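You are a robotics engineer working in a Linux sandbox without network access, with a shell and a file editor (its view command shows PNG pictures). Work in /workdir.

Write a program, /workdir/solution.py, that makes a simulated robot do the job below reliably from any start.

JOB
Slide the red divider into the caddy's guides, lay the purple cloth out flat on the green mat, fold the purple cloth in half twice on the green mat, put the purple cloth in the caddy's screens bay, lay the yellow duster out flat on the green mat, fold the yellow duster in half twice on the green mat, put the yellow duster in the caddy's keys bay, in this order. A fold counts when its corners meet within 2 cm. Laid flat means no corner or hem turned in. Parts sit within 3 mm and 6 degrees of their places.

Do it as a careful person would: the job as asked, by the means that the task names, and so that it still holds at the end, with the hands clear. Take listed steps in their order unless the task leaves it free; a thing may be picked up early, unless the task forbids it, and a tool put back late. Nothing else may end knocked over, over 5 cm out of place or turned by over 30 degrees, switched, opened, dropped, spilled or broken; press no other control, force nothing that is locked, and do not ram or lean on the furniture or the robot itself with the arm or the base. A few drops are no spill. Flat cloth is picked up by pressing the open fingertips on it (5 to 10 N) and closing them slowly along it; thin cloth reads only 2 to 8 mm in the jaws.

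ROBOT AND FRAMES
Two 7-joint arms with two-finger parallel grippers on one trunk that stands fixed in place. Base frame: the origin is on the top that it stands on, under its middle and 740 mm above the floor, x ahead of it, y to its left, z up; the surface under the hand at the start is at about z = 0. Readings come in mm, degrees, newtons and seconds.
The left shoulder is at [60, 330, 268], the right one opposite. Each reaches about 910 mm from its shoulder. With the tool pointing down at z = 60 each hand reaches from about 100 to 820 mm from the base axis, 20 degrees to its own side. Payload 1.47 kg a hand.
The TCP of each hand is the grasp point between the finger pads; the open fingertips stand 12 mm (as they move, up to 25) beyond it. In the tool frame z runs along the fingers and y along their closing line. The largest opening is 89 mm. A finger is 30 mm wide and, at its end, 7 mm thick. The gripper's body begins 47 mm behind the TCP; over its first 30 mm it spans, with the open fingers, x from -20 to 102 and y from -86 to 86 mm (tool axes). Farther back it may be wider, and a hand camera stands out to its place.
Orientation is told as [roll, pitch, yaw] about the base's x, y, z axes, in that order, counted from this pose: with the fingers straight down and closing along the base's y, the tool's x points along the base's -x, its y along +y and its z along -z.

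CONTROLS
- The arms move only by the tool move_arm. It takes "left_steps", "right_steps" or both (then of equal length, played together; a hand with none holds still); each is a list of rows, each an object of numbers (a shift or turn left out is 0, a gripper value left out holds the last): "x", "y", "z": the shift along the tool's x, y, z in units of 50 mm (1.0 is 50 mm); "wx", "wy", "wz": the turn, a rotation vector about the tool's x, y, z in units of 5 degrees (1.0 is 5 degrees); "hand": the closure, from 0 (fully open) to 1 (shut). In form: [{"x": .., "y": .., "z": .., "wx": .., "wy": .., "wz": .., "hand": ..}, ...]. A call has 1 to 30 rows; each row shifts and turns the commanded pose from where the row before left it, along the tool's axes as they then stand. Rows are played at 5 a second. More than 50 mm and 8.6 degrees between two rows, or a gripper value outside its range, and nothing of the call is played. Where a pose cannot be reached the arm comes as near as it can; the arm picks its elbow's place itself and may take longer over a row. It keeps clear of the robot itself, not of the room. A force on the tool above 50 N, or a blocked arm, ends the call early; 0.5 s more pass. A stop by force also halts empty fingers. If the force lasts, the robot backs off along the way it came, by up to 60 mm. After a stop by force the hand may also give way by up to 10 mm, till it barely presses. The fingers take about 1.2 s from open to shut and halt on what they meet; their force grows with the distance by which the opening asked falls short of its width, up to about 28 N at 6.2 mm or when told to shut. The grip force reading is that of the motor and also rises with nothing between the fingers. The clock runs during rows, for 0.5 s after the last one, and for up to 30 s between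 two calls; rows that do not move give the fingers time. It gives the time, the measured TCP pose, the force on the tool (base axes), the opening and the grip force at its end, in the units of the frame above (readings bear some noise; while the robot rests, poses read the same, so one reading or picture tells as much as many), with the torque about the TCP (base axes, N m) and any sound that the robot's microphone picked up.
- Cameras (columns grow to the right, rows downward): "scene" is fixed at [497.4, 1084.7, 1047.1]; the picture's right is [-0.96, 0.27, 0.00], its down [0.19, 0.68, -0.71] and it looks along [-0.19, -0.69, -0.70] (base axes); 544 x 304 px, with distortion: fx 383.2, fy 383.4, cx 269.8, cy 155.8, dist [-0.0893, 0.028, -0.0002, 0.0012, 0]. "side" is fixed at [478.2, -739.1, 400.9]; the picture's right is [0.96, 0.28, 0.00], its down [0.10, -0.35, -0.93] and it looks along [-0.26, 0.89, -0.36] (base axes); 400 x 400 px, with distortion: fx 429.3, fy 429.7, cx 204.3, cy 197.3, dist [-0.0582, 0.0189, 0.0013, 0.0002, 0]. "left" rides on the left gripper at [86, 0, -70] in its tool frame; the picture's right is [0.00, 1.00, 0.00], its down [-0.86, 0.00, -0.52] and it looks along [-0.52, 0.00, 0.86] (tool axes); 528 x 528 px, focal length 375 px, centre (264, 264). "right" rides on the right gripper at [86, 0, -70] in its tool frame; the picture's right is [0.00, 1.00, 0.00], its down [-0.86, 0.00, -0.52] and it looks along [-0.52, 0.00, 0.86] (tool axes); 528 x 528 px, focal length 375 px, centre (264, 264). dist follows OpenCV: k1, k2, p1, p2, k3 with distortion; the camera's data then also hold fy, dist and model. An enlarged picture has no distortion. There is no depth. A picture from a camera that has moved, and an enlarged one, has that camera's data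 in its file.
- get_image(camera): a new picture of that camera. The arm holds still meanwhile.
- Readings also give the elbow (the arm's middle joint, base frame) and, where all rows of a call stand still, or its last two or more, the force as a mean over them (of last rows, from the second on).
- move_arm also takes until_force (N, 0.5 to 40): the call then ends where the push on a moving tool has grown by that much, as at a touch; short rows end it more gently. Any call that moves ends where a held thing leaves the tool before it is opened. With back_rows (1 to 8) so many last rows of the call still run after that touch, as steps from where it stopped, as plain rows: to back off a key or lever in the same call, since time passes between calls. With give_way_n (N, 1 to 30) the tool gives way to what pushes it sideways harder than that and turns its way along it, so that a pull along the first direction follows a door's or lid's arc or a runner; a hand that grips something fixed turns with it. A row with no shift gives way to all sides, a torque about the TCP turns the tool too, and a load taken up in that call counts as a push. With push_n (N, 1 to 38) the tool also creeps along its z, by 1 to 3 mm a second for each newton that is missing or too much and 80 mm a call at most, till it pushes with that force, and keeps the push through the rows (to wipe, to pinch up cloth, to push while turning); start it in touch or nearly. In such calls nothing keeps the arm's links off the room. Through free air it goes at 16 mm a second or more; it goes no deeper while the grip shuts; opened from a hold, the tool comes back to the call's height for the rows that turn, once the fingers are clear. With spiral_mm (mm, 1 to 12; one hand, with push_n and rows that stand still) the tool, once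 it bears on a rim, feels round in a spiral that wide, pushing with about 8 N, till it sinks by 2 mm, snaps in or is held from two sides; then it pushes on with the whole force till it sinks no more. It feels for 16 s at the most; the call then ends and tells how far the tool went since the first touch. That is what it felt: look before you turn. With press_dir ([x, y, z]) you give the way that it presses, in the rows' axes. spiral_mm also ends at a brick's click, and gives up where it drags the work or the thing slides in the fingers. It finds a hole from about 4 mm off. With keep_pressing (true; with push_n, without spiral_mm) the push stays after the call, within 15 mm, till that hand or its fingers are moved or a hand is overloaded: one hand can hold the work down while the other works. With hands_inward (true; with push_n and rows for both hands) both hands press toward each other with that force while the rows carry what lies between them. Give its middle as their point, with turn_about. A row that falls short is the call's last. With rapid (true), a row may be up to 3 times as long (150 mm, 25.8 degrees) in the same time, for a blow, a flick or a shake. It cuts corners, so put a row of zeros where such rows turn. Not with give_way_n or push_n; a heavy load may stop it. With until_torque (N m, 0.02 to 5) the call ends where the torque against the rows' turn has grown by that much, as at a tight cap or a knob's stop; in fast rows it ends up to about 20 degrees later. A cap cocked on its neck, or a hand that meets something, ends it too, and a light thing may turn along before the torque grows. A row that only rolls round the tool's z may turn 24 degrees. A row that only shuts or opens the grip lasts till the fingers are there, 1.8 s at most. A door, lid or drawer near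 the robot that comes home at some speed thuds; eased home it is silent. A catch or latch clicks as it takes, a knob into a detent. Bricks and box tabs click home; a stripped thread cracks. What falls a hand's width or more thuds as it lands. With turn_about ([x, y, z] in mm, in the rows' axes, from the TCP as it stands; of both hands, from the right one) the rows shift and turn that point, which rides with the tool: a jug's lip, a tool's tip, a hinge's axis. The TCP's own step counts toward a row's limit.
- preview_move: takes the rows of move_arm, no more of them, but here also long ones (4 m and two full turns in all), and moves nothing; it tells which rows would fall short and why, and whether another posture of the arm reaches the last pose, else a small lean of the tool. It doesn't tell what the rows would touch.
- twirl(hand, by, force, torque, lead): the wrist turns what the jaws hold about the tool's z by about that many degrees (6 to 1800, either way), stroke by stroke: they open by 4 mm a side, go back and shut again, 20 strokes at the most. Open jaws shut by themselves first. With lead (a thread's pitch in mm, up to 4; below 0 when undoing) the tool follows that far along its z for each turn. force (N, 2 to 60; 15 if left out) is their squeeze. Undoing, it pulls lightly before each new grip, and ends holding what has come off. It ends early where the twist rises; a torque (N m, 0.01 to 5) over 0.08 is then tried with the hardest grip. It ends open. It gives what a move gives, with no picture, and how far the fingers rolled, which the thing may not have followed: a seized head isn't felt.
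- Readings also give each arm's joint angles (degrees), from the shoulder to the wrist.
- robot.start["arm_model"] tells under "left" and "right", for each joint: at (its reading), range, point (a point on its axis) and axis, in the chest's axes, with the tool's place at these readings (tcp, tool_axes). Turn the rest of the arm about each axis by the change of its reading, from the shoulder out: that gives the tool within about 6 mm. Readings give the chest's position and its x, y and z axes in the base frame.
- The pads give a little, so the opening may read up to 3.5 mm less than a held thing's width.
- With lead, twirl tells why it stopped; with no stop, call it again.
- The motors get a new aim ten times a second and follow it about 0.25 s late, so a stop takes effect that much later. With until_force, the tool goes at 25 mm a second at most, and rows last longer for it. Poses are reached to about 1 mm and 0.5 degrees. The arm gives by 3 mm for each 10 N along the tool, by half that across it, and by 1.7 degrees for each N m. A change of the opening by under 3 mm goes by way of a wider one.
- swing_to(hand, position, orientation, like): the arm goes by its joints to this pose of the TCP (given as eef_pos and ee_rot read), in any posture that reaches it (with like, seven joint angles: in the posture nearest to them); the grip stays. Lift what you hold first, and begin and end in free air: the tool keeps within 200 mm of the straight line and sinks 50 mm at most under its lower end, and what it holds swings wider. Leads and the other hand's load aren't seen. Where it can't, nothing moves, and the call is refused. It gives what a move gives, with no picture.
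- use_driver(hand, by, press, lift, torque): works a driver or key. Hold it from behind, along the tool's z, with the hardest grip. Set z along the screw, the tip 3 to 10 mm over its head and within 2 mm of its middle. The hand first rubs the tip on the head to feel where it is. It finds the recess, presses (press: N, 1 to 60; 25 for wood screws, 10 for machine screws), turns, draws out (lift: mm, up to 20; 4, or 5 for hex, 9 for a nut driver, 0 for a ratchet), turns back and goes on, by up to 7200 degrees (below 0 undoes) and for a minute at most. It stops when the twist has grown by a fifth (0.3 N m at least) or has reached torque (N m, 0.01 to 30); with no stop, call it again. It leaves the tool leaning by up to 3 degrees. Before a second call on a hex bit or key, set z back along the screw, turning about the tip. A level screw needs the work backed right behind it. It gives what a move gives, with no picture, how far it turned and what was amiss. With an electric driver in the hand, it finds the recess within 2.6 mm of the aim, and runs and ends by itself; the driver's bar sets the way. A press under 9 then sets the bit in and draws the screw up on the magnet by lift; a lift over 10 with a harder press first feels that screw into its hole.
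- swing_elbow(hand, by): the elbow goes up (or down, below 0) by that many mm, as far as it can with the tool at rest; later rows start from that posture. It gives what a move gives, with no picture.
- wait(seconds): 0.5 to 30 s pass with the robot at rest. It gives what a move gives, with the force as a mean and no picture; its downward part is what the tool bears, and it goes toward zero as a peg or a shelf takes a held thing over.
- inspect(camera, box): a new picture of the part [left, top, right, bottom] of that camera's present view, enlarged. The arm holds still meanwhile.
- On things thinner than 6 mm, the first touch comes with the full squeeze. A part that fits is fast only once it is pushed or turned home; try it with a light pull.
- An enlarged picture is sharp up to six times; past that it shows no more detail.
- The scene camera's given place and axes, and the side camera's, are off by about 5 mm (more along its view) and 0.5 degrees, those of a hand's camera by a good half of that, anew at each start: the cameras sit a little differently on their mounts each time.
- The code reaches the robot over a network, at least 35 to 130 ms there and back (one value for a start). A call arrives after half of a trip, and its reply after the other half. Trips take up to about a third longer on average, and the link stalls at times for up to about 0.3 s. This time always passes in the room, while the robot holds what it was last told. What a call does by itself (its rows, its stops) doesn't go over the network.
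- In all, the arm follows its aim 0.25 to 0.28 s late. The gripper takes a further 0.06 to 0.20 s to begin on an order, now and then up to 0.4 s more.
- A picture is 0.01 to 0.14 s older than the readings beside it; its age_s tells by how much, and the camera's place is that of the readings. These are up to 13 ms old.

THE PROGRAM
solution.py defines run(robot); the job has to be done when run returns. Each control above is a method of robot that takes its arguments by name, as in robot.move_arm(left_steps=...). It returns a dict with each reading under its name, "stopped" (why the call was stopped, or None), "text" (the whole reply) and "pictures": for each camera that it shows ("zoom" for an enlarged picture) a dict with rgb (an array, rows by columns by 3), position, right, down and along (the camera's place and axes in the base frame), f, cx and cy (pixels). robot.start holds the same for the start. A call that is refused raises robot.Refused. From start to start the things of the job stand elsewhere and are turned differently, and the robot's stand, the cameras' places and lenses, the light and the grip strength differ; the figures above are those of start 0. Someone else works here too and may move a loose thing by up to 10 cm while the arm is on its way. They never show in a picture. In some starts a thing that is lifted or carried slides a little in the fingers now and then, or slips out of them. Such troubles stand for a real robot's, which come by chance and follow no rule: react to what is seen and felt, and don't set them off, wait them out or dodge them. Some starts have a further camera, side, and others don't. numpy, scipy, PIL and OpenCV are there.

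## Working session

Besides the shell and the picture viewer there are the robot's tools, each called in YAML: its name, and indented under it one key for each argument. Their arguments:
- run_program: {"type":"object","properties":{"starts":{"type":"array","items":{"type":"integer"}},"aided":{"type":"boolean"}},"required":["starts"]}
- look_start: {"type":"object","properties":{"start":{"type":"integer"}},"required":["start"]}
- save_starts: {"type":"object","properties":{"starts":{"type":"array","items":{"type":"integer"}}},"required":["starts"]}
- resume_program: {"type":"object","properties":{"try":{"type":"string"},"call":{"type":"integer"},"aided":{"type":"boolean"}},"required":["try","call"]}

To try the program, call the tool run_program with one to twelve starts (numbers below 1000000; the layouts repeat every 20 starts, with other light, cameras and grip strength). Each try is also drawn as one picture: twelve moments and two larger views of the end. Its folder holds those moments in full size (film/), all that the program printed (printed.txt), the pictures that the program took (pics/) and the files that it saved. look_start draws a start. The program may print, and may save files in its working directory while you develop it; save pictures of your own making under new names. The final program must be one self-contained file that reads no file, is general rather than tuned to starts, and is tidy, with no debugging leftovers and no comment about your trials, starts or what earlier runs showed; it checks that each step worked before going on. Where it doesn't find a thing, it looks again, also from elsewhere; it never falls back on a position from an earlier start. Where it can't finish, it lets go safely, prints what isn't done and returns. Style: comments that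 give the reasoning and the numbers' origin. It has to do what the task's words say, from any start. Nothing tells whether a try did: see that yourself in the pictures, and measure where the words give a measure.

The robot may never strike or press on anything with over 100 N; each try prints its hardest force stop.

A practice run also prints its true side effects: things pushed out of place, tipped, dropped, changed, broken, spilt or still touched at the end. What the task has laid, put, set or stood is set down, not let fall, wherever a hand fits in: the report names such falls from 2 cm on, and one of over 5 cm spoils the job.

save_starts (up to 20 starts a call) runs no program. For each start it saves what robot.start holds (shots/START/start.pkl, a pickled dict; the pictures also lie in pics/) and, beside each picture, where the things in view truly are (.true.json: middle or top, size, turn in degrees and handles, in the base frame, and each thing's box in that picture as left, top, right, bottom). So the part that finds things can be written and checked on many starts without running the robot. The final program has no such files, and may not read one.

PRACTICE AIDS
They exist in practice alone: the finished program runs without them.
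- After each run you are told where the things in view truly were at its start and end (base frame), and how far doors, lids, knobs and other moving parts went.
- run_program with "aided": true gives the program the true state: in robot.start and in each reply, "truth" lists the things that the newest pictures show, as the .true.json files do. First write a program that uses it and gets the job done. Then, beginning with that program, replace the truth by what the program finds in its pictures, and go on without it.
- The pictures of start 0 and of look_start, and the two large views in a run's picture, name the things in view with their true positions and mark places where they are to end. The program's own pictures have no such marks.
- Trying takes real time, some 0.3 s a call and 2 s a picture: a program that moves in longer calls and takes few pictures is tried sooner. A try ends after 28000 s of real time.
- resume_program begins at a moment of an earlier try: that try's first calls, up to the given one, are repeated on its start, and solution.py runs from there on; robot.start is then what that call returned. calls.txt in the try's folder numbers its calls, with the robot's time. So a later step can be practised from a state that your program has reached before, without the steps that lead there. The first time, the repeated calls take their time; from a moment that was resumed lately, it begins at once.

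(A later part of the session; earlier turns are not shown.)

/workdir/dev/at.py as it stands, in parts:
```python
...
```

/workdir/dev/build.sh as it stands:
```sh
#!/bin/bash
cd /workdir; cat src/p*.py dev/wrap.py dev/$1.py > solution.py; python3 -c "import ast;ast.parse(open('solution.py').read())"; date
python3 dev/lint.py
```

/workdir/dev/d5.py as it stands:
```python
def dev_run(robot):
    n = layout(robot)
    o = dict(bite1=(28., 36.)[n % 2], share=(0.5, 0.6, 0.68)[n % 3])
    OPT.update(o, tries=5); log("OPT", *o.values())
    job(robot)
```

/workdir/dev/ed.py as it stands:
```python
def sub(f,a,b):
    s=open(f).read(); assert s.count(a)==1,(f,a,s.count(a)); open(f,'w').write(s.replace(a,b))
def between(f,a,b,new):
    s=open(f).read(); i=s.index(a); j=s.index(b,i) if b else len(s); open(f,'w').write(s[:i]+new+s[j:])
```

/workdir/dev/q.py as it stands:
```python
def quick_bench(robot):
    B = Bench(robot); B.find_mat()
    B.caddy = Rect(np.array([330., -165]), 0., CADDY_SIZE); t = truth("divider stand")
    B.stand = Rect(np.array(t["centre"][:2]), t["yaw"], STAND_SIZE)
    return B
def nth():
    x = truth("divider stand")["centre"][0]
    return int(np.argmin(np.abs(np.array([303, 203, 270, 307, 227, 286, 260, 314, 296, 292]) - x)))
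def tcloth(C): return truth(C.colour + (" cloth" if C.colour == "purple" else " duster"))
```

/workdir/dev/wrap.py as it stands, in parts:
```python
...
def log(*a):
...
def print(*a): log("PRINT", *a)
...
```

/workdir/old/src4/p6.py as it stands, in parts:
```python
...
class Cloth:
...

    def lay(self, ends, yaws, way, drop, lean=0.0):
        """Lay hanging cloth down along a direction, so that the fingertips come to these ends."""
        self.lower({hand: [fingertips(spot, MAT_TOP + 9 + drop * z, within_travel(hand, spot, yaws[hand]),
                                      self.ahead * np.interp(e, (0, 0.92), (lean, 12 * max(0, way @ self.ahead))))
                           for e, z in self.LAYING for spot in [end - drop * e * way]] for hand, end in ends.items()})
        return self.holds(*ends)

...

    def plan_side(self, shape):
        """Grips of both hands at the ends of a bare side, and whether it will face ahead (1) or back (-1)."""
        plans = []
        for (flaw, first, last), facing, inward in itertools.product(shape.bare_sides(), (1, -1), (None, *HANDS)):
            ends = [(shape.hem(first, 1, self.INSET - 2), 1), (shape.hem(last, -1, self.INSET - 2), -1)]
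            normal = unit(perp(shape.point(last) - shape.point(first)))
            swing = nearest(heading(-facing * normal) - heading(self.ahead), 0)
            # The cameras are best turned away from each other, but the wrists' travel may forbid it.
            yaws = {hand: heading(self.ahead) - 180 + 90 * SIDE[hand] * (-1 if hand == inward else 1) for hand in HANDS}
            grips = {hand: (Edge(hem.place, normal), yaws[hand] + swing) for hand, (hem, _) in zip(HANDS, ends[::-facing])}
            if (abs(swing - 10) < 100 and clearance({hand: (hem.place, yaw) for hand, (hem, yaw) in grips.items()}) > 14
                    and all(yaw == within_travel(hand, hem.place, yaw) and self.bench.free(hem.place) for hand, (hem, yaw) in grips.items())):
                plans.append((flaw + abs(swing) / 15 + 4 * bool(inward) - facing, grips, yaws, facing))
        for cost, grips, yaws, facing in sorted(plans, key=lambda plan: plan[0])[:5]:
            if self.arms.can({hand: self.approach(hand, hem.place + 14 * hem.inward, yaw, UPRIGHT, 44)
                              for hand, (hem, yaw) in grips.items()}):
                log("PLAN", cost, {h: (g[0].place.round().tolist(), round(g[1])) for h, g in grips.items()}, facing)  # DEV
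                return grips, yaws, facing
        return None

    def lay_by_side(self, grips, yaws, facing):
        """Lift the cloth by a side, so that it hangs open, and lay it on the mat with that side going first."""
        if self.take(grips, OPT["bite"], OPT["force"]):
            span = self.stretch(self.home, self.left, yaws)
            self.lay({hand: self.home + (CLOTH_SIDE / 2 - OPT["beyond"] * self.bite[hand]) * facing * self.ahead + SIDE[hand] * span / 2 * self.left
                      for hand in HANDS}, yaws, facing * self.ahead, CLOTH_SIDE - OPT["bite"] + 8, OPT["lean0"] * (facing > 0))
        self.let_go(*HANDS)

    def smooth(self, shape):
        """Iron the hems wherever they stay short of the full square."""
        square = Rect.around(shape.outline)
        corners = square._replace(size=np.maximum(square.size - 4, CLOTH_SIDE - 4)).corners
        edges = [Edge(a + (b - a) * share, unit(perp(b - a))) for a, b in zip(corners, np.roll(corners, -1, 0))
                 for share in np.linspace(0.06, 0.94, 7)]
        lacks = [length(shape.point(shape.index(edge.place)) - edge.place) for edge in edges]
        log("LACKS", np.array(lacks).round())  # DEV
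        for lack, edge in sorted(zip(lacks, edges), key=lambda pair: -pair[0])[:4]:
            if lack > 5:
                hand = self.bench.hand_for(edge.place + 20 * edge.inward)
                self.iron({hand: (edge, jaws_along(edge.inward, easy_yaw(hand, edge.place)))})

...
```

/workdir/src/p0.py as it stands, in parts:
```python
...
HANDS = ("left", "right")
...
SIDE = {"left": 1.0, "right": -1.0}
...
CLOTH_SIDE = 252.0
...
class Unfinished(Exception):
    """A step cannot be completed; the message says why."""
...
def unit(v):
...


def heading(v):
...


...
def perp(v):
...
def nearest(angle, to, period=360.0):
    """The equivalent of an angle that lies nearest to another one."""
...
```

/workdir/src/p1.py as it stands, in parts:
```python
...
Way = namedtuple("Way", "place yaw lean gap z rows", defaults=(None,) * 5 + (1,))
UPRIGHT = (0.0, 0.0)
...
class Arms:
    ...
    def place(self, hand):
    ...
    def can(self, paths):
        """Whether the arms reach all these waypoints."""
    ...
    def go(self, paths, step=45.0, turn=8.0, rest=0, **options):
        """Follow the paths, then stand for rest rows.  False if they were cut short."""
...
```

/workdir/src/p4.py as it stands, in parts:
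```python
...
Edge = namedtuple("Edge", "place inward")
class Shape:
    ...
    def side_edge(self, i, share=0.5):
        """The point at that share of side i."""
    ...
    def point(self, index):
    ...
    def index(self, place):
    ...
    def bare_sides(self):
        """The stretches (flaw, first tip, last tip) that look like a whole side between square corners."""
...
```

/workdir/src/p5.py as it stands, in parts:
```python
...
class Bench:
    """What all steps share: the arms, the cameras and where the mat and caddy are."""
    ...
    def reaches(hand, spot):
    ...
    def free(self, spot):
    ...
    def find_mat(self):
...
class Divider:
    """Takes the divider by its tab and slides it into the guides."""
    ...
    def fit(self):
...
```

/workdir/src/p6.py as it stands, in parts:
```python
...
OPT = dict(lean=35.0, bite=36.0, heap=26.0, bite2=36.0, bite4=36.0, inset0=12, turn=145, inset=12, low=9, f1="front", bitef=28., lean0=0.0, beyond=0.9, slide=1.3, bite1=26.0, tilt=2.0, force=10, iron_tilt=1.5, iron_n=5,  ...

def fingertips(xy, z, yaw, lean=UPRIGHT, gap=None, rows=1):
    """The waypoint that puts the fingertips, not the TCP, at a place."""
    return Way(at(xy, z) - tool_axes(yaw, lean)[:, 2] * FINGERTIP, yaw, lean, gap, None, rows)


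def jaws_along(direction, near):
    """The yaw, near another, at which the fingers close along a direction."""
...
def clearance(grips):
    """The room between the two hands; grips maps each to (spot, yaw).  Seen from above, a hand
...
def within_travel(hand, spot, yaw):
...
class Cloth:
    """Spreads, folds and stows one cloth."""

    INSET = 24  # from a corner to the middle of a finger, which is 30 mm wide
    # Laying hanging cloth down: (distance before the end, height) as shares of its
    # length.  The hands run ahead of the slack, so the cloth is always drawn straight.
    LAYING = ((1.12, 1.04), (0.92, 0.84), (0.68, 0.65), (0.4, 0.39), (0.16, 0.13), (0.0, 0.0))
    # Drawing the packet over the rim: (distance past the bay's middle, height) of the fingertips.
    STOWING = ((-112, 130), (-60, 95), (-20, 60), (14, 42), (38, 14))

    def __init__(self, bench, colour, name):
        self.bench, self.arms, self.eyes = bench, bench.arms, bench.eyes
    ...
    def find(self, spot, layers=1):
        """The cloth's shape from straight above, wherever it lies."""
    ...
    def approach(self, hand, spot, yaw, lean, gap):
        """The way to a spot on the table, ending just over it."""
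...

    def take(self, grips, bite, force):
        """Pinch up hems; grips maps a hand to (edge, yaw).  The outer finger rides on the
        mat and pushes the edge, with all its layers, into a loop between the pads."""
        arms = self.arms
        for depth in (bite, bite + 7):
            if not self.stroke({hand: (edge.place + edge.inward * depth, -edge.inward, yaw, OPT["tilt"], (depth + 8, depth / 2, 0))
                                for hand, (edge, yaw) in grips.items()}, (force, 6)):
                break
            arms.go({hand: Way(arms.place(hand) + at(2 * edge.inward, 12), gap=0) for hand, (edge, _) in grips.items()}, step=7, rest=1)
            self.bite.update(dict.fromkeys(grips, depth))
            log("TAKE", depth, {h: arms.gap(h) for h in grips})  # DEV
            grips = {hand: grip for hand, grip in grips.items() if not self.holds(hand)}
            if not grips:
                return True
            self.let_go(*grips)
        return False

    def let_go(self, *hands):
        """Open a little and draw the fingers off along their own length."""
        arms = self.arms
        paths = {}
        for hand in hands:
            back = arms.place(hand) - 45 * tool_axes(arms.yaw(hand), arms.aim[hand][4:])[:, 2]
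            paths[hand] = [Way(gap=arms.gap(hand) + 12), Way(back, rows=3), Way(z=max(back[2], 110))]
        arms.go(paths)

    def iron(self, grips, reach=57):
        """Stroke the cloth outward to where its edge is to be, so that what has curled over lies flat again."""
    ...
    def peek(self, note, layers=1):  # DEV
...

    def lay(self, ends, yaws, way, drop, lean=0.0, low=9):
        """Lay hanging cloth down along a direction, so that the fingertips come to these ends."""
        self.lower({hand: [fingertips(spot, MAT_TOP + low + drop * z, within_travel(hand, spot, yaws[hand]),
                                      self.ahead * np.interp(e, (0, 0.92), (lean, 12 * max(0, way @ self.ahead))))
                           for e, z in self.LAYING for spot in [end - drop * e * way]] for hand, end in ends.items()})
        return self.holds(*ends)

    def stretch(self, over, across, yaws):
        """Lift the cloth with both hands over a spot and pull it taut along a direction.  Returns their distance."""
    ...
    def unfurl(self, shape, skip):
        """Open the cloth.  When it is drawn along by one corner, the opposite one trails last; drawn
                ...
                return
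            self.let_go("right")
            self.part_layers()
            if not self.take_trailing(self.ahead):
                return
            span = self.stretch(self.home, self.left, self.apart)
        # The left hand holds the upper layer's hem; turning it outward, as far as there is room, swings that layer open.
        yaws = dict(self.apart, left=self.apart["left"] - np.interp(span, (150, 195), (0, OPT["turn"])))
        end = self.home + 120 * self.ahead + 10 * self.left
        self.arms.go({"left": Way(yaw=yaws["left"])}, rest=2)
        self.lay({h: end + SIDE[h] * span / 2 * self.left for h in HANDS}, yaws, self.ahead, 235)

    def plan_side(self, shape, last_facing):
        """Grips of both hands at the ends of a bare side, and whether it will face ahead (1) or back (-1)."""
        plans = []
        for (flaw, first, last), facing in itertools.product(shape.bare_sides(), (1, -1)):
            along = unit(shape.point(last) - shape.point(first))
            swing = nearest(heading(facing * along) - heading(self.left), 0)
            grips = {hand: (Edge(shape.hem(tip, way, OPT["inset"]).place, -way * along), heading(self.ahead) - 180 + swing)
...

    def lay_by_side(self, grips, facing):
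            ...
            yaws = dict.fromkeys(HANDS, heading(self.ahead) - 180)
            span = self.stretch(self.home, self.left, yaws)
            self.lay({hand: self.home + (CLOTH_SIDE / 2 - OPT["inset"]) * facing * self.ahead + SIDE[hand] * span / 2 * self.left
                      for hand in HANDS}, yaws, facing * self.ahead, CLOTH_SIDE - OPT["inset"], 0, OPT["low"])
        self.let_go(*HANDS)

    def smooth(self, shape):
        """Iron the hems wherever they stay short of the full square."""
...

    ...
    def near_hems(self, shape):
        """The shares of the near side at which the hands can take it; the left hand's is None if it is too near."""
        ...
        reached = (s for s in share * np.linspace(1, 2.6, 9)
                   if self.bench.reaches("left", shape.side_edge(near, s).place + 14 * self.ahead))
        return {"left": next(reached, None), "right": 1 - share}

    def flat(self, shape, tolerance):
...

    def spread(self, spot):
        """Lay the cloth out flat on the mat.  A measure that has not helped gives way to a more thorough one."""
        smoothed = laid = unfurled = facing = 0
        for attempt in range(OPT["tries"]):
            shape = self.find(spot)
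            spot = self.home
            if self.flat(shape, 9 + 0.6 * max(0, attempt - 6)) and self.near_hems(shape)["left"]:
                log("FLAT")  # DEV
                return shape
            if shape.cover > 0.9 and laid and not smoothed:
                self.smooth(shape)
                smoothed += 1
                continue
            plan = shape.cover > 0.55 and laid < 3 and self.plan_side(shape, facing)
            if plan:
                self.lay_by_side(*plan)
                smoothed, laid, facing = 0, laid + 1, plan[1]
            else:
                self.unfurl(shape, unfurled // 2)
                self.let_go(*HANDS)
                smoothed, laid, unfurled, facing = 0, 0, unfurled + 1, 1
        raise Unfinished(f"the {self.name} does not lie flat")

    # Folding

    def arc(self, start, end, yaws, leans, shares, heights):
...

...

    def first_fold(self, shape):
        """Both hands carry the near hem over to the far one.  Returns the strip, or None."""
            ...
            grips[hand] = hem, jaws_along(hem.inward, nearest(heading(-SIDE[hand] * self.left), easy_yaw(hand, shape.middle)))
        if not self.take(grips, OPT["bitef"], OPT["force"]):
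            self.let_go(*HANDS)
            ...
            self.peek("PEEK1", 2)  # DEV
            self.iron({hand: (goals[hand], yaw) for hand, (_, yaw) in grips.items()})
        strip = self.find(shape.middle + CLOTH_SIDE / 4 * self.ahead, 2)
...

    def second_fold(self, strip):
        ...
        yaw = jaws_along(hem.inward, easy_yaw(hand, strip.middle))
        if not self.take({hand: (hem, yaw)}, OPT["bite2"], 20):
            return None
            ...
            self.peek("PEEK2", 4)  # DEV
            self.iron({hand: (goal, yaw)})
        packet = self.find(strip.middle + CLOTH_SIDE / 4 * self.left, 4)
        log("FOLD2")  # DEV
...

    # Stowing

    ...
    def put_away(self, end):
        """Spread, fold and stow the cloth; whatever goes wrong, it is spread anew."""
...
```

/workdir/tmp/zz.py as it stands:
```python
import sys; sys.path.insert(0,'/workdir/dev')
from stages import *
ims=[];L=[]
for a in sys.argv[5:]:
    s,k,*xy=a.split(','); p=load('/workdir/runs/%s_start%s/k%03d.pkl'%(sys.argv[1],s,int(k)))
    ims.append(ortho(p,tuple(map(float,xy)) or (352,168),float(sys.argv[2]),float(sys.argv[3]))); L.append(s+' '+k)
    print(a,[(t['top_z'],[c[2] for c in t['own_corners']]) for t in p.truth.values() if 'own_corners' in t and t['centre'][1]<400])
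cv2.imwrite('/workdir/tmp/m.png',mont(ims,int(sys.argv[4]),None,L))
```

```bash
cd /workdir && python3 tmp/zz.py 038 145 1.6 3 23,5,400,168 23,12,400,168 23,21,400,168 >/dev/null; python3 -c "
import cv2,numpy as np
a=cv2.imread('tmp/m.png')[40:360]; b=cv2.resize(cv2.imread('runs/038_start23/pics/197_left.png'),(320,320)); cv2.imwrite('tmp/m.png',np.hstack([a,b]))"
```

```text
(no output)
```

View /workdir/tmp/m.png

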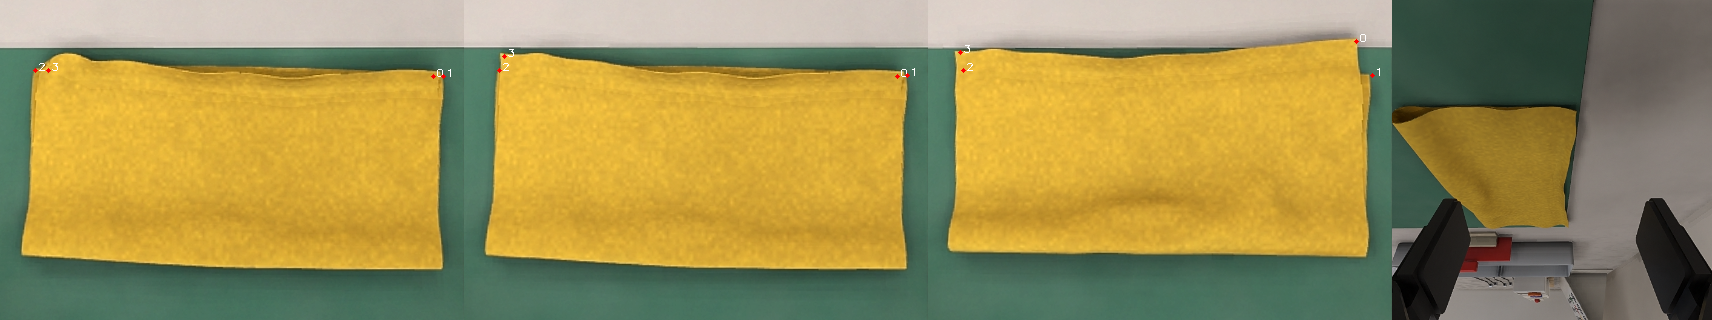

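```bash
cd /workdir && python3 dev/sum.py 028 | cut -c1-330; python3 - <<'P'
s=open('/workdir/old/src3/p6.py').read()
print(s[s.index('OPT ='):s.index('\n',s.index('OPT ='))])
i=s.index('    def take('); print(s[i:s.index('    def let_go',i)])
i=s.index('    def first_fold('); print(s[i:s.index('    # Stowing',i)])
P
```

```text
20 C f-1.26 f-1.22 s p p p p p p s p p p p p p s p p p p p p s p | D !#230 S329 S244 FLAT sh i i F1:9 i F2:18 AGAIN D !#318 x S134 x S310 x !#362 x S218 sh x x S217 i i FLAT sh x i i F1:14 i F2:21 AGAIN D x S190 S134 sh x !#519 x !#526 S224 i i i FLAT sh x i i F1:12 AGAIN D x !#604 !#607 S163 !#618 x !#624 x S243 i FLAT sh x x x
21 C s p p | D !#86 S203 !#95 x !#98 x !#101 x S206 i i i sh !#148 x S236 i i FLAT sh x !#184 !#185 x !#190 i i F1:11 AGAIN D !#239 S317 S152 !#278 x S319 !#297 x !#304 S345 !#307 S221 S241 i i i sh x S221 i i i sh x x S215 FLAT sh !#435 x i i F1:16 AGAIN D S195 x S221 sh i sh S233 FLAT sh !#545 i i F1:181 AGAIN D x S305 !#602 S
22 C s p | D !#72 x x !#84 x !#96 S195 x S241 S232 i !#137 i sh S245 !#158 sh !#180 S202 S285 !#206 x x S233 i i FLAT sh x i i F1:12 i F2:23 AGAIN D x S258 S231 i sh S262 !#350 sh FLAT sh !#368 i i F1:1 i F2:22 AGAIN D S253 S151 sh !#455 x S145 S152 sh S152 !#495 sh x x S345 x S224 i i x S150 !#599 x !#606 S141 !#620 x S201 !#63
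23 C s p p p p p p | D !#111 x x !#123 !#127 S324 !#140 x S161 sh S249 i i FLAT sh !#195 i i F1:134 AGAIN D x !#236 x !#243 S207 x x S237 !#280 x x S149 x !#312 S185 x S234 S241 FLAT sh x i i F1:159 AGAIN D x !#408 x S317 S345 D x x S326 S240 FLAT sh !#498 !#499 i i F1:234 AGAIN D !#523 x x S259 !#561 x !#567 x S287 S252 S231 i 
24 C s p | D S317 x x S221 i i i sh S248 !#134 sh FLAT sh i i F1:4 AGAIN D D !#228 x S345 x x !#259 x !#270 x !#276 x S341 S245 i i FLAT sh x i i F1:9 AGAIN D x !#375 D S290 !#411 x S202 i sh x !#442 S220 i i i FLAT sh !#477 x !#483 x i i F1:16 i F2:19 ST:17 | D S340 S239 i i FLAT sh !#599 i i F1:170 AGAIN D x S345 S232 sh S235 
25 C f0.4 s p | D !#73 x !#79 S301 x S221 sh !#118 x x S213 i i sh S229 sh S254 FLAT sh i i F1:11 i F2:29 ST:35 | D !#263 x !#269 x S345 !#290 x S136 !#299 !#302 !#303 sh x x !#336 !#337 S136 !#338 S236 i i i FLAT sh x !#390 i i F1:203 AGAIN D x !#434 S331 x S203 sh S221 sh i i i x S246 i i FLAT sh x i i F1:6 i F2:58 AGAIN D x S
26 C s p | D x x S204 S242 i i sh sh S262 FLAT sh x i i F1:10 AGAIN D !#200 S293 x S246 x x S255 !#255 x !#261 x S228 sh S187 !#295 x !#298 x !#301 x !#311 x !#314 x !#317 x !#327 x !#330 x !#333 x !#343 x !#346 x !#349 x !#359 x !#362 x !#365 x !#375 x !#378 x !#381 x !#391 x !#394 x !#397 x !#407 x !#410 x !#413 x (the purple 
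27 C s p | D !#70 x !#79 S234 x x x x x x x x x S287 S222 sh S258 !#201 sh !#218 x S345 !#237 x S240 FLAT sh i i F1:34 AGAIN D !#297 x S268 S312 x x S207 sh S245 i sh S232 i FLAT sh x x i i F1:8 AGAIN D x x S338 x S200 S257 FLAT sh i i F1:4 LEFT i AGAIN D D D x x D D D D x x D D x x D D x x D x x D x x D x x (the purple cloth do
28 C s p p | D !#86 x x S298 x !#115 x S249 FLAT sh !#145 i i F1:13 i F2:26 AGAIN D !#184 x x !#209 x S122 x S139 sh S182 sh S228 FLAT sh !#299 i i F1:107 AGAIN D S313 x x S206 i sh sh S233 i i sh !#417 S252 !#422 sh S340 x !#458 x x x S340 x S244 !#503 x S321 S229 i (the purple cloth does not lie flat) T2353
29 C s p p p p p p s p p p p p p s p p p p p p | D !#180 x S345 x S246 !#220 x x !#234 x !#245 x x S234 sh i i i i sh S215 i i FLAT sh x i i F1:7 i F2:25 AGAIN D !#387 x S279 !#406 x x S226 sh !#435 S237 i i FLAT sh !#463 i i F1:13 i F2:17 ST:34 AGAIN D x S100 !#552 x S118 !#561 S222 !#587 x !#594 S345 x !#616 S142 !#618 !#631 x
30 C s p p p p p p s p p p p p p s p p p p p p s p p p p p p s p p p p p p s p p p p p p s p p p p p p | D !#390 x !#396 !#399 S249 !#413 x !#419 x !#425 x S152 !#453 x x S238 !#478 x S233 sh S250 FLAT sh !#517 x i i F1:4 i F2:49 AGAIN D !#579 x !#585 x !#591 S277 !#603 x !#609 x S345 x S222 !#647 x !#651 S223 FLAT sh i i F1:10 
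31 C s p | D !#70 x !#76 !#77 x !#85 S241 !#98 x S204 x S138 sh S249 i i FLAT sh !#172 AGAIN D x !#205 S199 S172 x x x S282 S127 !#282 x x S286 !#305 !#306 x S151 sh S231 i sh !#355 S235 FLAT sh i i F1:17 LEFT i AGAIN D x x D x x D D D x x D D x x D D x x D x x D D D D (the purple cloth does not lie flat) T1892
OPT = dict(lean=35.0, bite=16.0, heap=24.0, bite2=34.0, bite4=28.0, rank=0, tilt=2.0, force=20, iron_tilt=1.5, iron_n=5, flap=0.7, flap2=0.75, share=0.78)  # DEV
    def take(self, grips, bite):
        """Pinch up tips; grips maps a hand to (tip, yaw).  The outer finger rides on the mat
        and pushes the edge, with all its layers, into a loop between the pads.  The cloth
        keeps the creases of that, so the bite is no deeper than it need be."""
        arms = self.arms
        for depth in (bite, bite + 7, bite + 14):
            self.stroke({hand: (tip.place + tip.inward * depth, -tip.inward, yaw, OPT["tilt"], (depth + 8, depth / 2, 0))
                         for hand, (tip, yaw) in grips.items()}, (OPT["force"], 6))
            arms.go({hand: Way(arms.place(hand) + at(5 * tip.inward, 12), gap=0) for hand, (tip, _) in grips.items()}, step=7, rest=1)
            self.bite.update(dict.fromkeys(grips, depth))
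            log("TAKE", depth, {h: arms.gap(h) for h in grips})  # DEV
            grips = {hand: grip for hand, grip in grips.items() if not self.holds(hand)}
            if not grips:
                return True
            self.let_go(*grips)
        return False


    def first_fold(self, shape):
        """Both hands carry the near corners over to the far ones.  Returns the strip, or None."""
        arms = self.arms
        near = shape.side_toward(-self.ahead)
        back = -self.ahead * max(0, (shape.middle - self.bench.mat.middle) @ self.ahead - 12)
        grips, goals, yaws = {}, {}, {}
        for hand, start, goal in (("left", near, near - 1), ("right", near + 1, near + 2)):
            tip, goal = shape.corner_tip(start), shape.corner_tip(goal)
            # With the cameras on the outer sides, the carried half does not hide the far corners.
            easy = easy_yaw(hand, goal.place)
            middle = nearest(heading(-SIDE[hand] * self.left), easy)
            yaws[hand] = jaws_along(tip.inward, middle), np.clip(jaws_along(goal.inward, middle), easy - 160, easy + 160)
            grips[hand], goals[hand] = (tip, yaws[hand][0]), goal._replace(place=goal.place + back)
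        if not self.take(grips, OPT["bite"]):
            self.let_go(*HANDS)
            return None
        starts = {hand: arms.place(hand)[:2] + back for hand in HANDS}

        def arcs(*shares):
            # Leaning ahead keeps the wrists off the arms' feet; leaning outward lays the corners flat.
            return {hand: self.arc(starts[hand], goal.place + goal.inward * OPT["flap"] * self.bite[hand], yaws[hand],
                                   (10 * self.ahead, -goal.inward * OPT["lean"]), shares) for hand, goal in goals.items()}

        arms.go(arcs(0), step=10)  # back to the middle of the mat
        arms.go(arcs(0.25, 0.5, 0.75), step=22, rest=1)
        goals = {hand: self.corner_seen(hand, goal) for hand, goal in goals.items()}
        self.lower(arcs(1), 15)
        self.let_go(*HANDS)
        strip = self.find(shape.middle + back + CLOTH_SIDE / 4 * self.ahead, 2)
        if strip.cover > 0.6:
            return None
        far = strip.side_toward(self.ahead)
        for corner in (far, far + 1):
            self.iron_corner(strip, corner)
        strip = self.find(strip.middle, 2)
        log("FOLD1")  # DEV
        return strip if self.neat(strip, (CLOTH_SIDE / 2, CLOTH_SIDE)) else None

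    def lies_at(self, hand, spot):
        """Whether that hand's camera sees cloth on the mat at a spot."""
        picture = self.eyes.snap(hand)
        tlog(self.colour)  # DEV
        pixel = picture.pixels(at(spot, MAT_TOP)).astype(np.float32)
        return cv2.getRectSubPix(picture.score(self.colour), (5, 5), tuple(pixel)).mean() > 0

    def second_fold(self, strip):
        """The left hand carries the strip's right end over to its left end.  Two hands have no room
        there; it holds near the loose corners, since the creased side is stiff enough to follow.
        Returns the packet, or None."""
        arms, hand = self.arms, "left"
        for bite in (OPT["bite2"], OPT["bite2"] + 4, OPT["bite2"] + 8):
            self.bench.park("right")
            end = strip.side_toward(-self.left)
            tip, goal = strip.side_tip(end, OPT["share"]), strip.side_tip(end + 2, 1 - OPT["share"])
            yaw = jaws_along(tip.inward, easy_yaw(hand, strip.middle))
            if not self.take({hand: (tip, yaw)}, bite):
                return None
            start = arms.place(hand)[:2]
            course = (start, goal.place + goal.inward * OPT["flap2"] * self.bite[hand],
                      (yaw, jaws_along(goal.inward, yaw)), (np.zeros(2), -goal.inward * OPT["lean"]))
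            arms.go({hand: self.arc(*course, (0.2,))}, step=18, rest=1)
            # The opening does not tell one layer from two, but a layer left behind can be seen.
            if self.holds(hand) and not self.lies_at(hand, strip.side_tip(end, 0.92).place + 10 * tip.inward):
                break
            log("LEFT BEHIND")  # DEV
            self.lower({hand: [fingertips(tip.place + 0.8 * bite * tip.inward, MAT_TOP + 10, yaw, -tip.inward * OPT["lean"])]}, 15)
            self.let_go(hand)
            self.iron(tip.place, tip.inward, bite + 21)
            strip = self.find(strip.middle, 2)
            if not self.neat(strip, (CLOTH_SIDE / 2, CLOTH_SIDE)):
                return None
        else:
            return None
        self.lower({hand: self.arc(*course, (0.25, 0.5, 0.75, 1))}, 18)
        self.let_go(hand)
        packet = self.find(strip.middle + CLOTH_SIDE / 4 * self.left, 4)
        if packet.cover > 0.33:
            return None
        hem = packet.side_tip(packet.side_toward(self.left), 1 - OPT["share"])
        self.iron(hem.place, hem.inward, self.bite[hand] + 21)
        packet = self.find(packet.middle, 4)
        log("FOLD2")  # DEV
        return packet if self.neat(packet, (CLOTH_SIDE / 2, CLOTH_SIDE / 2)) else None
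```

```bash
cd /workdir && python3 dev/at.py 028 "FLAT|FOLD1|FOLD2" 0.75 9 140
```

```text
(no output)
```

View /workdir/tmp/m.png

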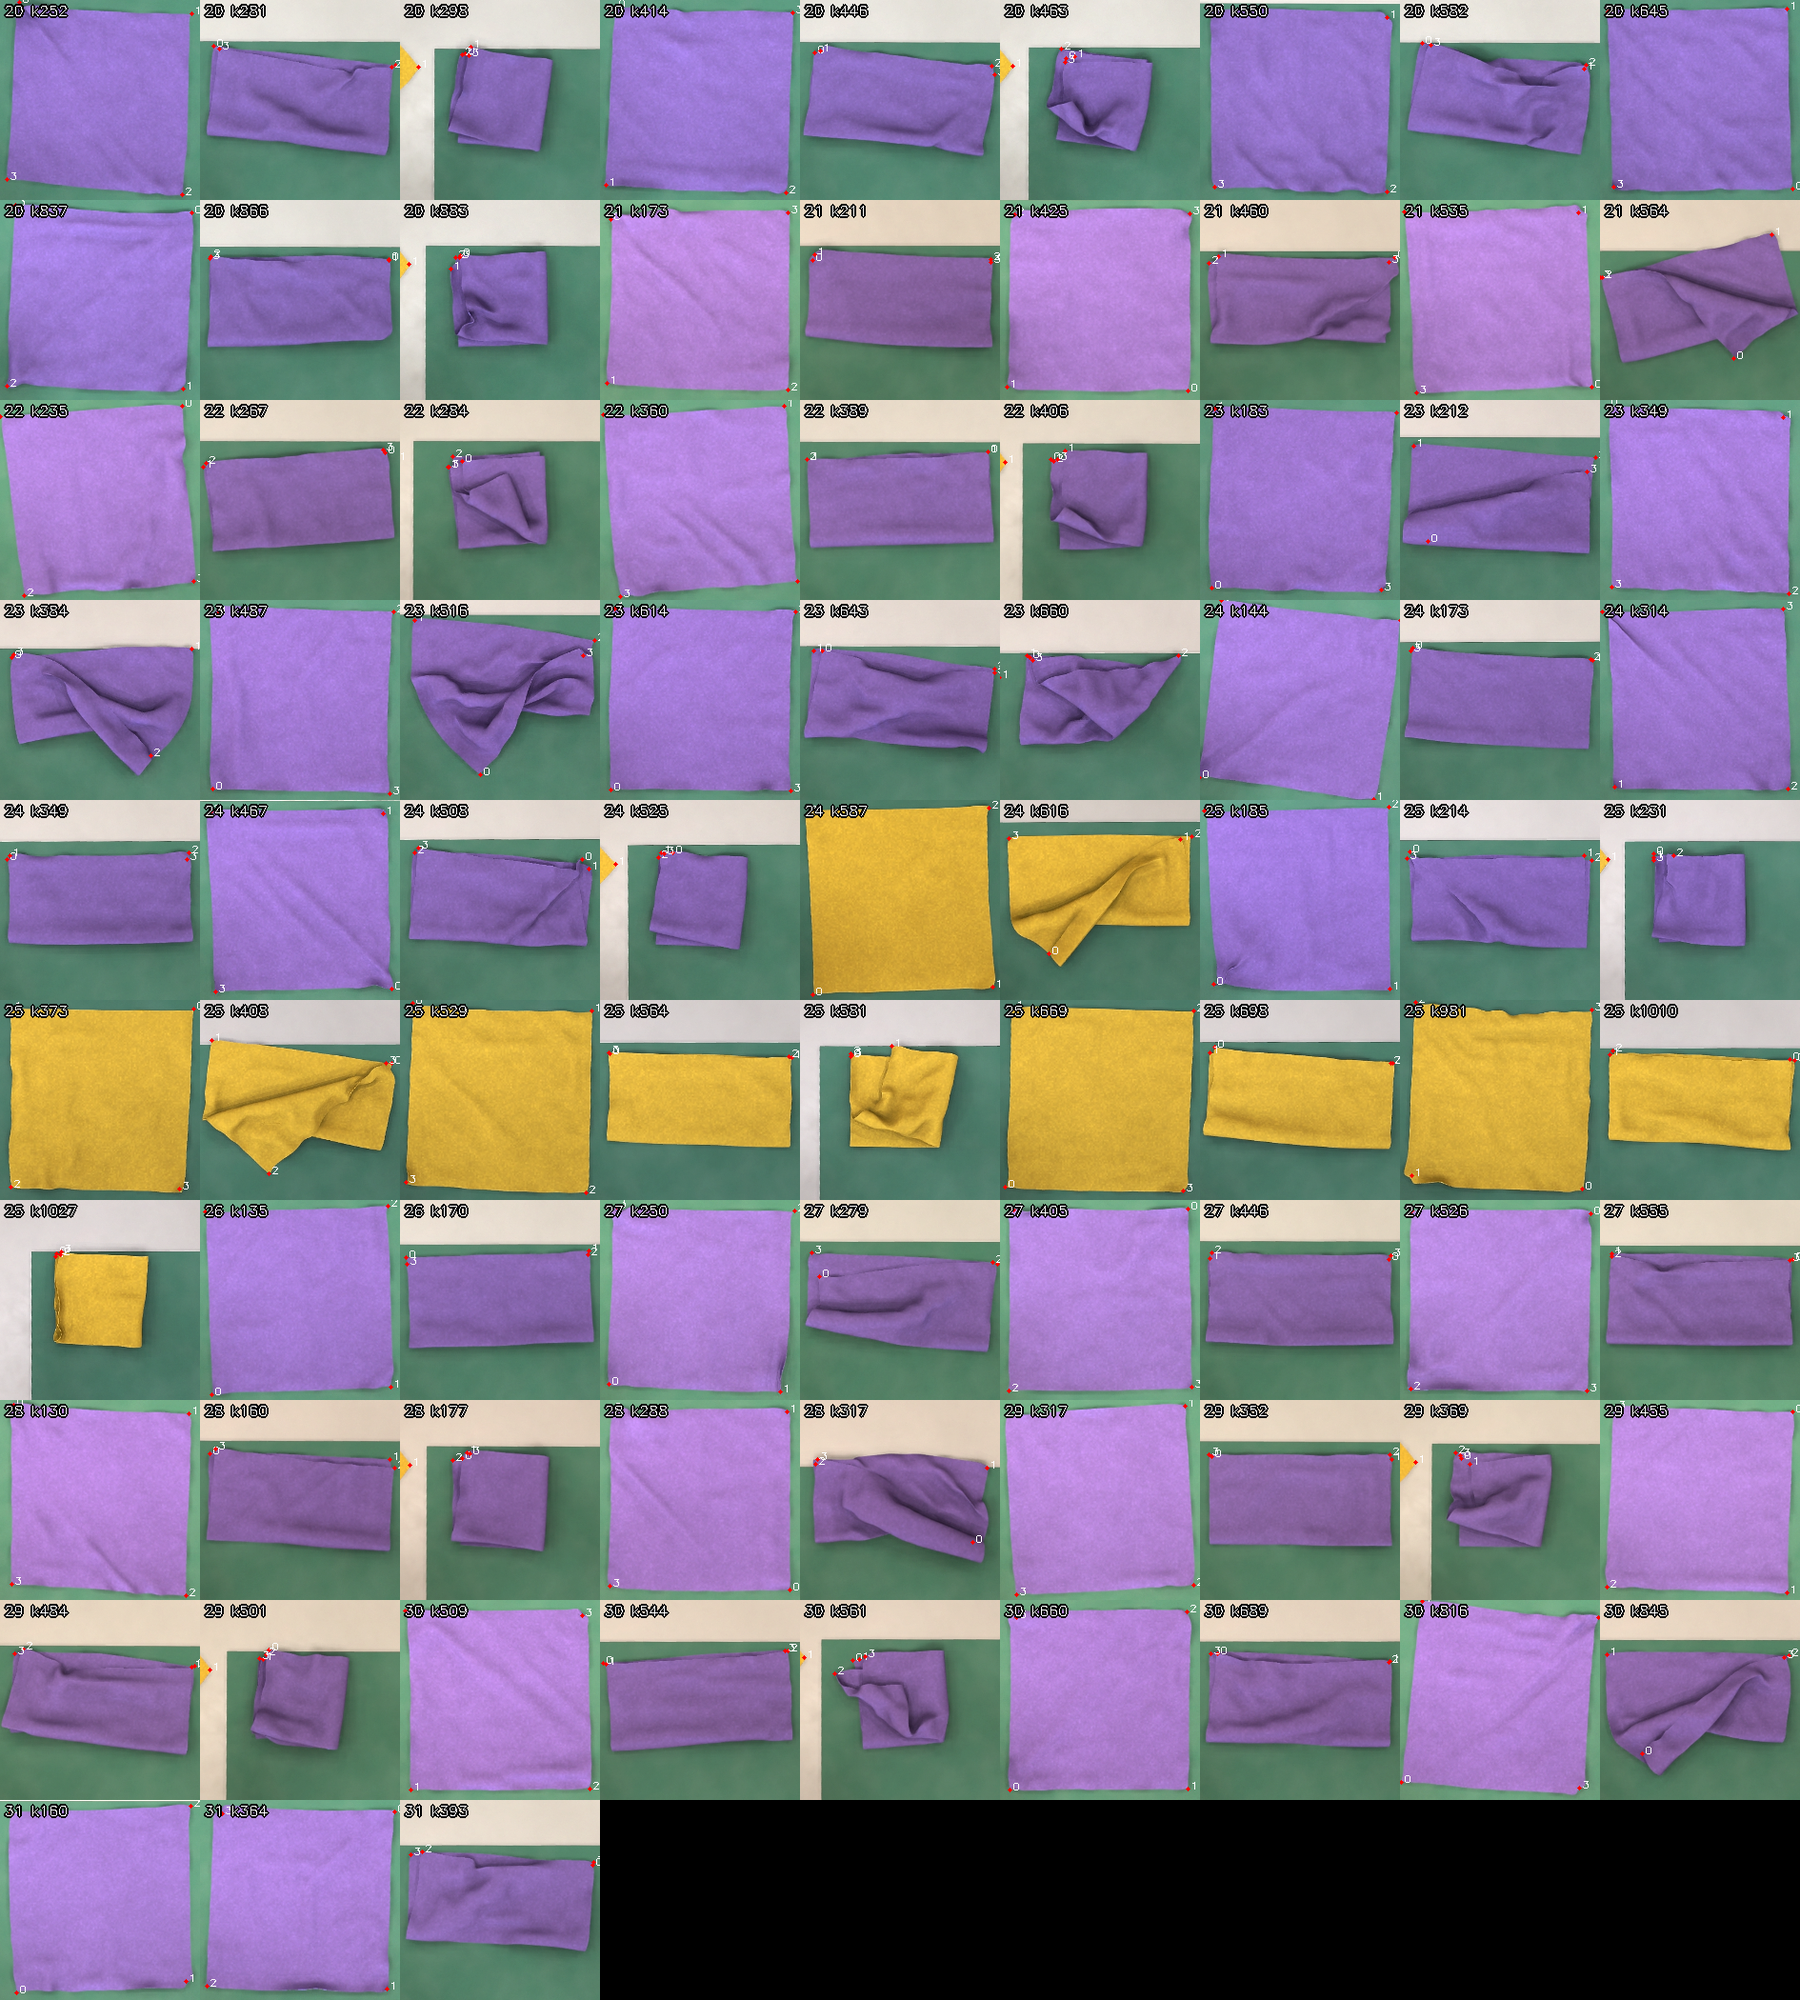

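```bash
cd /workdir && cat > tmp/e.py <<'P'
exec(open('dev/ed.py').read())
f='src/p6.py'
between(f,'    def plan_side(self','    def smooth(self','''    def plan_side(self, shape):
        """Grips of both hands at the ends of a bare side and their yaws once it runs across, or None."""
        plans = []
        for (flaw, first, last), inward in itertools.product(shape.bare_sides(), (None, *HANDS)):
            ends = {"left": (first, 1), "right": (last, -1)}
            normal = unit(perp(shape.point(last) - shape.point(first)))
            swing = nearest(heading(normal) - heading(self.ahead), 0)
            insets = {hand: next((inset for inset in range(self.INSET, 60, 6) if self.bench.reaches(hand, shape.hem(*end, inset).place + 10 * normal)), 60)
                      for hand, end in ends.items()}
            # The cameras are best turned away from each other, but the wrists' travel may forbid it.
            yaws = {hand: yaw - 180 * SIDE[hand] * (hand == inward) for hand, yaw in self.apart.items()}
            grips = {hand: (Edge(shape.hem(*end, insets[hand]).place, normal), yaws[hand] + swing) for hand, end in ends.items()}
            if (abs(swing) < 105 and clearance({hand: (hem.place, yaw) for hand, (hem, yaw) in grips.items()}) > 14
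                    and all(yaw == within_travel(hand, hem.place, yaw) and self.bench.free(hem.place) for hand, (hem, yaw) in grips.items())):
                plans.append((flaw + abs(swing) / 6 + 4 * bool(inward), grips, yaws, (insets["right"] - insets["left"]) / 2))
        for cost, grips, *plan in sorted(plans, key=lambda plan: plan[0])[:5]:
            if self.arms.can({hand: self.approach(hand, hem.place + 10 * hem.inward, yaw, UPRIGHT, 36)
                              for hand, (hem, yaw) in grips.items()}):
                log("PLAN", cost, {h: (g[0].place.round().tolist(), round(g[1])) for h, g in grips.items()}, plan)  # DEV
                return grips, *plan
        return None

    def lay_by_side(self, grips, yaws, aside):
        """Lift the cloth by a side, so that it hangs open, and lay it on the mat the other way up."""
        if not self.take(grips, OPT["bite"], OPT["force"]):
            return
        span = self.stretch(self.home, self.left, yaws)
        far = self.home + CLOTH_SIDE / 2 * self.ahead
        if self.lay({hand: far - OPT["flap"] * self.ahead + (aside + SIDE[hand] * span / 2) * self.left
                     for hand in HANDS}, yaws, self.ahead, CLOTH_SIDE - 20, OPT["lean"]):
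            self.let_go(*HANDS)
            self.peek("PEEK0")  # DEV
            self.iron_hem(Edge(far, -self.ahead))

    def iron_hem(self, middle):
        """Iron a whole hem with both hands; a part that is left standing would pull the rest up again."""
        for first in OPT["irons"]:
            self.iron({hand: (middle._replace(place=middle.place + perp(middle.inward) * CLOTH_SIDE * (share - 0.5)),
                              jaws_along(middle.inward, self.apart[hand])) for hand, share in zip(HANDS, (first, first + 0.5))})

''')
between(f,'    def spread(self','    # Folding','''    def spread(self, spot):
        """Lay the cloth out flat on the mat.  A measure that has not helped gives way to a more thorough one."""
        smoothed = laid = unfurled = 0
        for attempt in range(OPT["tries"]):
            shape = self.find(spot)
            spot = self.home
            if self.flat(shape, 9 + 0.6 * max(0, attempt - 6)) and self.near_hems(shape)["left"]:
                log("FLAT")  # DEV
                return shape
            if shape.cover > 0.9 and laid and not smoothed:
                log("NOTE sm")  # DEV
                self.smooth(shape)
                smoothed += 1
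                continue
            plan = shape.cover > 0.55 and laid < 4 and self.plan_side(shape)
            if plan:
                self.lay_by_side(*plan)
                smoothed, laid = 0, laid + 1
            else:
                self.unfurl(shape, unfurled // 2)
                smoothed, laid, unfurled = 0, 0, unfurled + 1
            self.let_go(*HANDS)
        raise Unfinished(f"the {self.name} does not lie flat")

''')
between(f,'OPT = dict','\n\n\ndef fingertips','''OPT = dict(lean=35.0, bite=28.0, heap=26.0, bite1=26.0, bite2=36.0, bite4=36.0, inset0=12, turn=100, slide=1.3, tilt=2.0, force=10, force2=20, iron_tilt=1.5, iron_n=5, irons=(0.25, 0.06, 0.44), flap=27, flap2=0.8, share=0.55, arc=(0.37, 0.24, 0), arc2=(0.46, 0.34, 0), tries=7, again=1, peek=1)  # DEV''')
sub(f,'INSET = 24','INSET = 22')
sub(f,'def lay(self, ends, yaws, way, drop, lean=0.0, low=9):','def lay(self, ends, yaws, way, drop, lean=0.0):')
sub(f,'MAT_TOP + low + drop * z','MAT_TOP + 9 + drop * z')
sub(f,'''        end = self.home + 120 * self.ahead + 10 * self.left
        self.arms.go({"left": Way(yaw=yaws["left"])}, rest=2)
''','''        span = self.stretch(self.home, self.left, yaws)
        end = self.home + 125 * self.ahead
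''')
sub(f,'OPT["bitef"]','OPT["bite"]')
sub(f,'goal.inward * OPT["flap"] * self.bite[hand]','goal.inward * OPT["flap"]')
sub(f,'''            self.iron({hand: (goals[hand], yaw) for hand, (_, yaw) in grips.items()})''','''            self.iron_hem(shape.side_edge(near + 2))''')
sub(f,'''            self.iron({hand: (goal, yaw)})
''','''            for share in (0.5, 0.12, 0.88):
                self.iron({hand: (strip.side_edge(end + 2, share), yaw)}, self.bite[hand] + 21)
''')
sub(f,'OPT["bite2"], 20)','OPT["bite2"], OPT["force2"])')
sub(f,'.place + 14 * self.ahead))','.place + 10 * self.ahead))')
P
python3 tmp/e.py
cat > dev/b5.py <<'P'
def dev_run(robot):
    n = nth()
    B = Bench(robot); B.find_mat(); Divider(B).fit()
    for j, (colour, end) in enumerate((("purple", -1), ("yellow", 1))):
        k = n + 4 * j
        o = dict(turn=(70, 145)[(n + j) % 2], bite2=(36., 45., 54.)[k % 3], share=(0.55, 0.7)[k // 3 % 2])
        OPT.update(o, tries=7); log("OPT", *o.values())
        Cloth(B, colour, colour).put_away(end); log("DONE")
P
cat dev/q.py dev/b5.py > dev/d5.py; dev/build.sh d5
```

```text
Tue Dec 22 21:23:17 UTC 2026
attr? from_matrix 463
attr? from_matrix 181
unused ['layout', 'quick_bench', 'tcloth']
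opt set()
```

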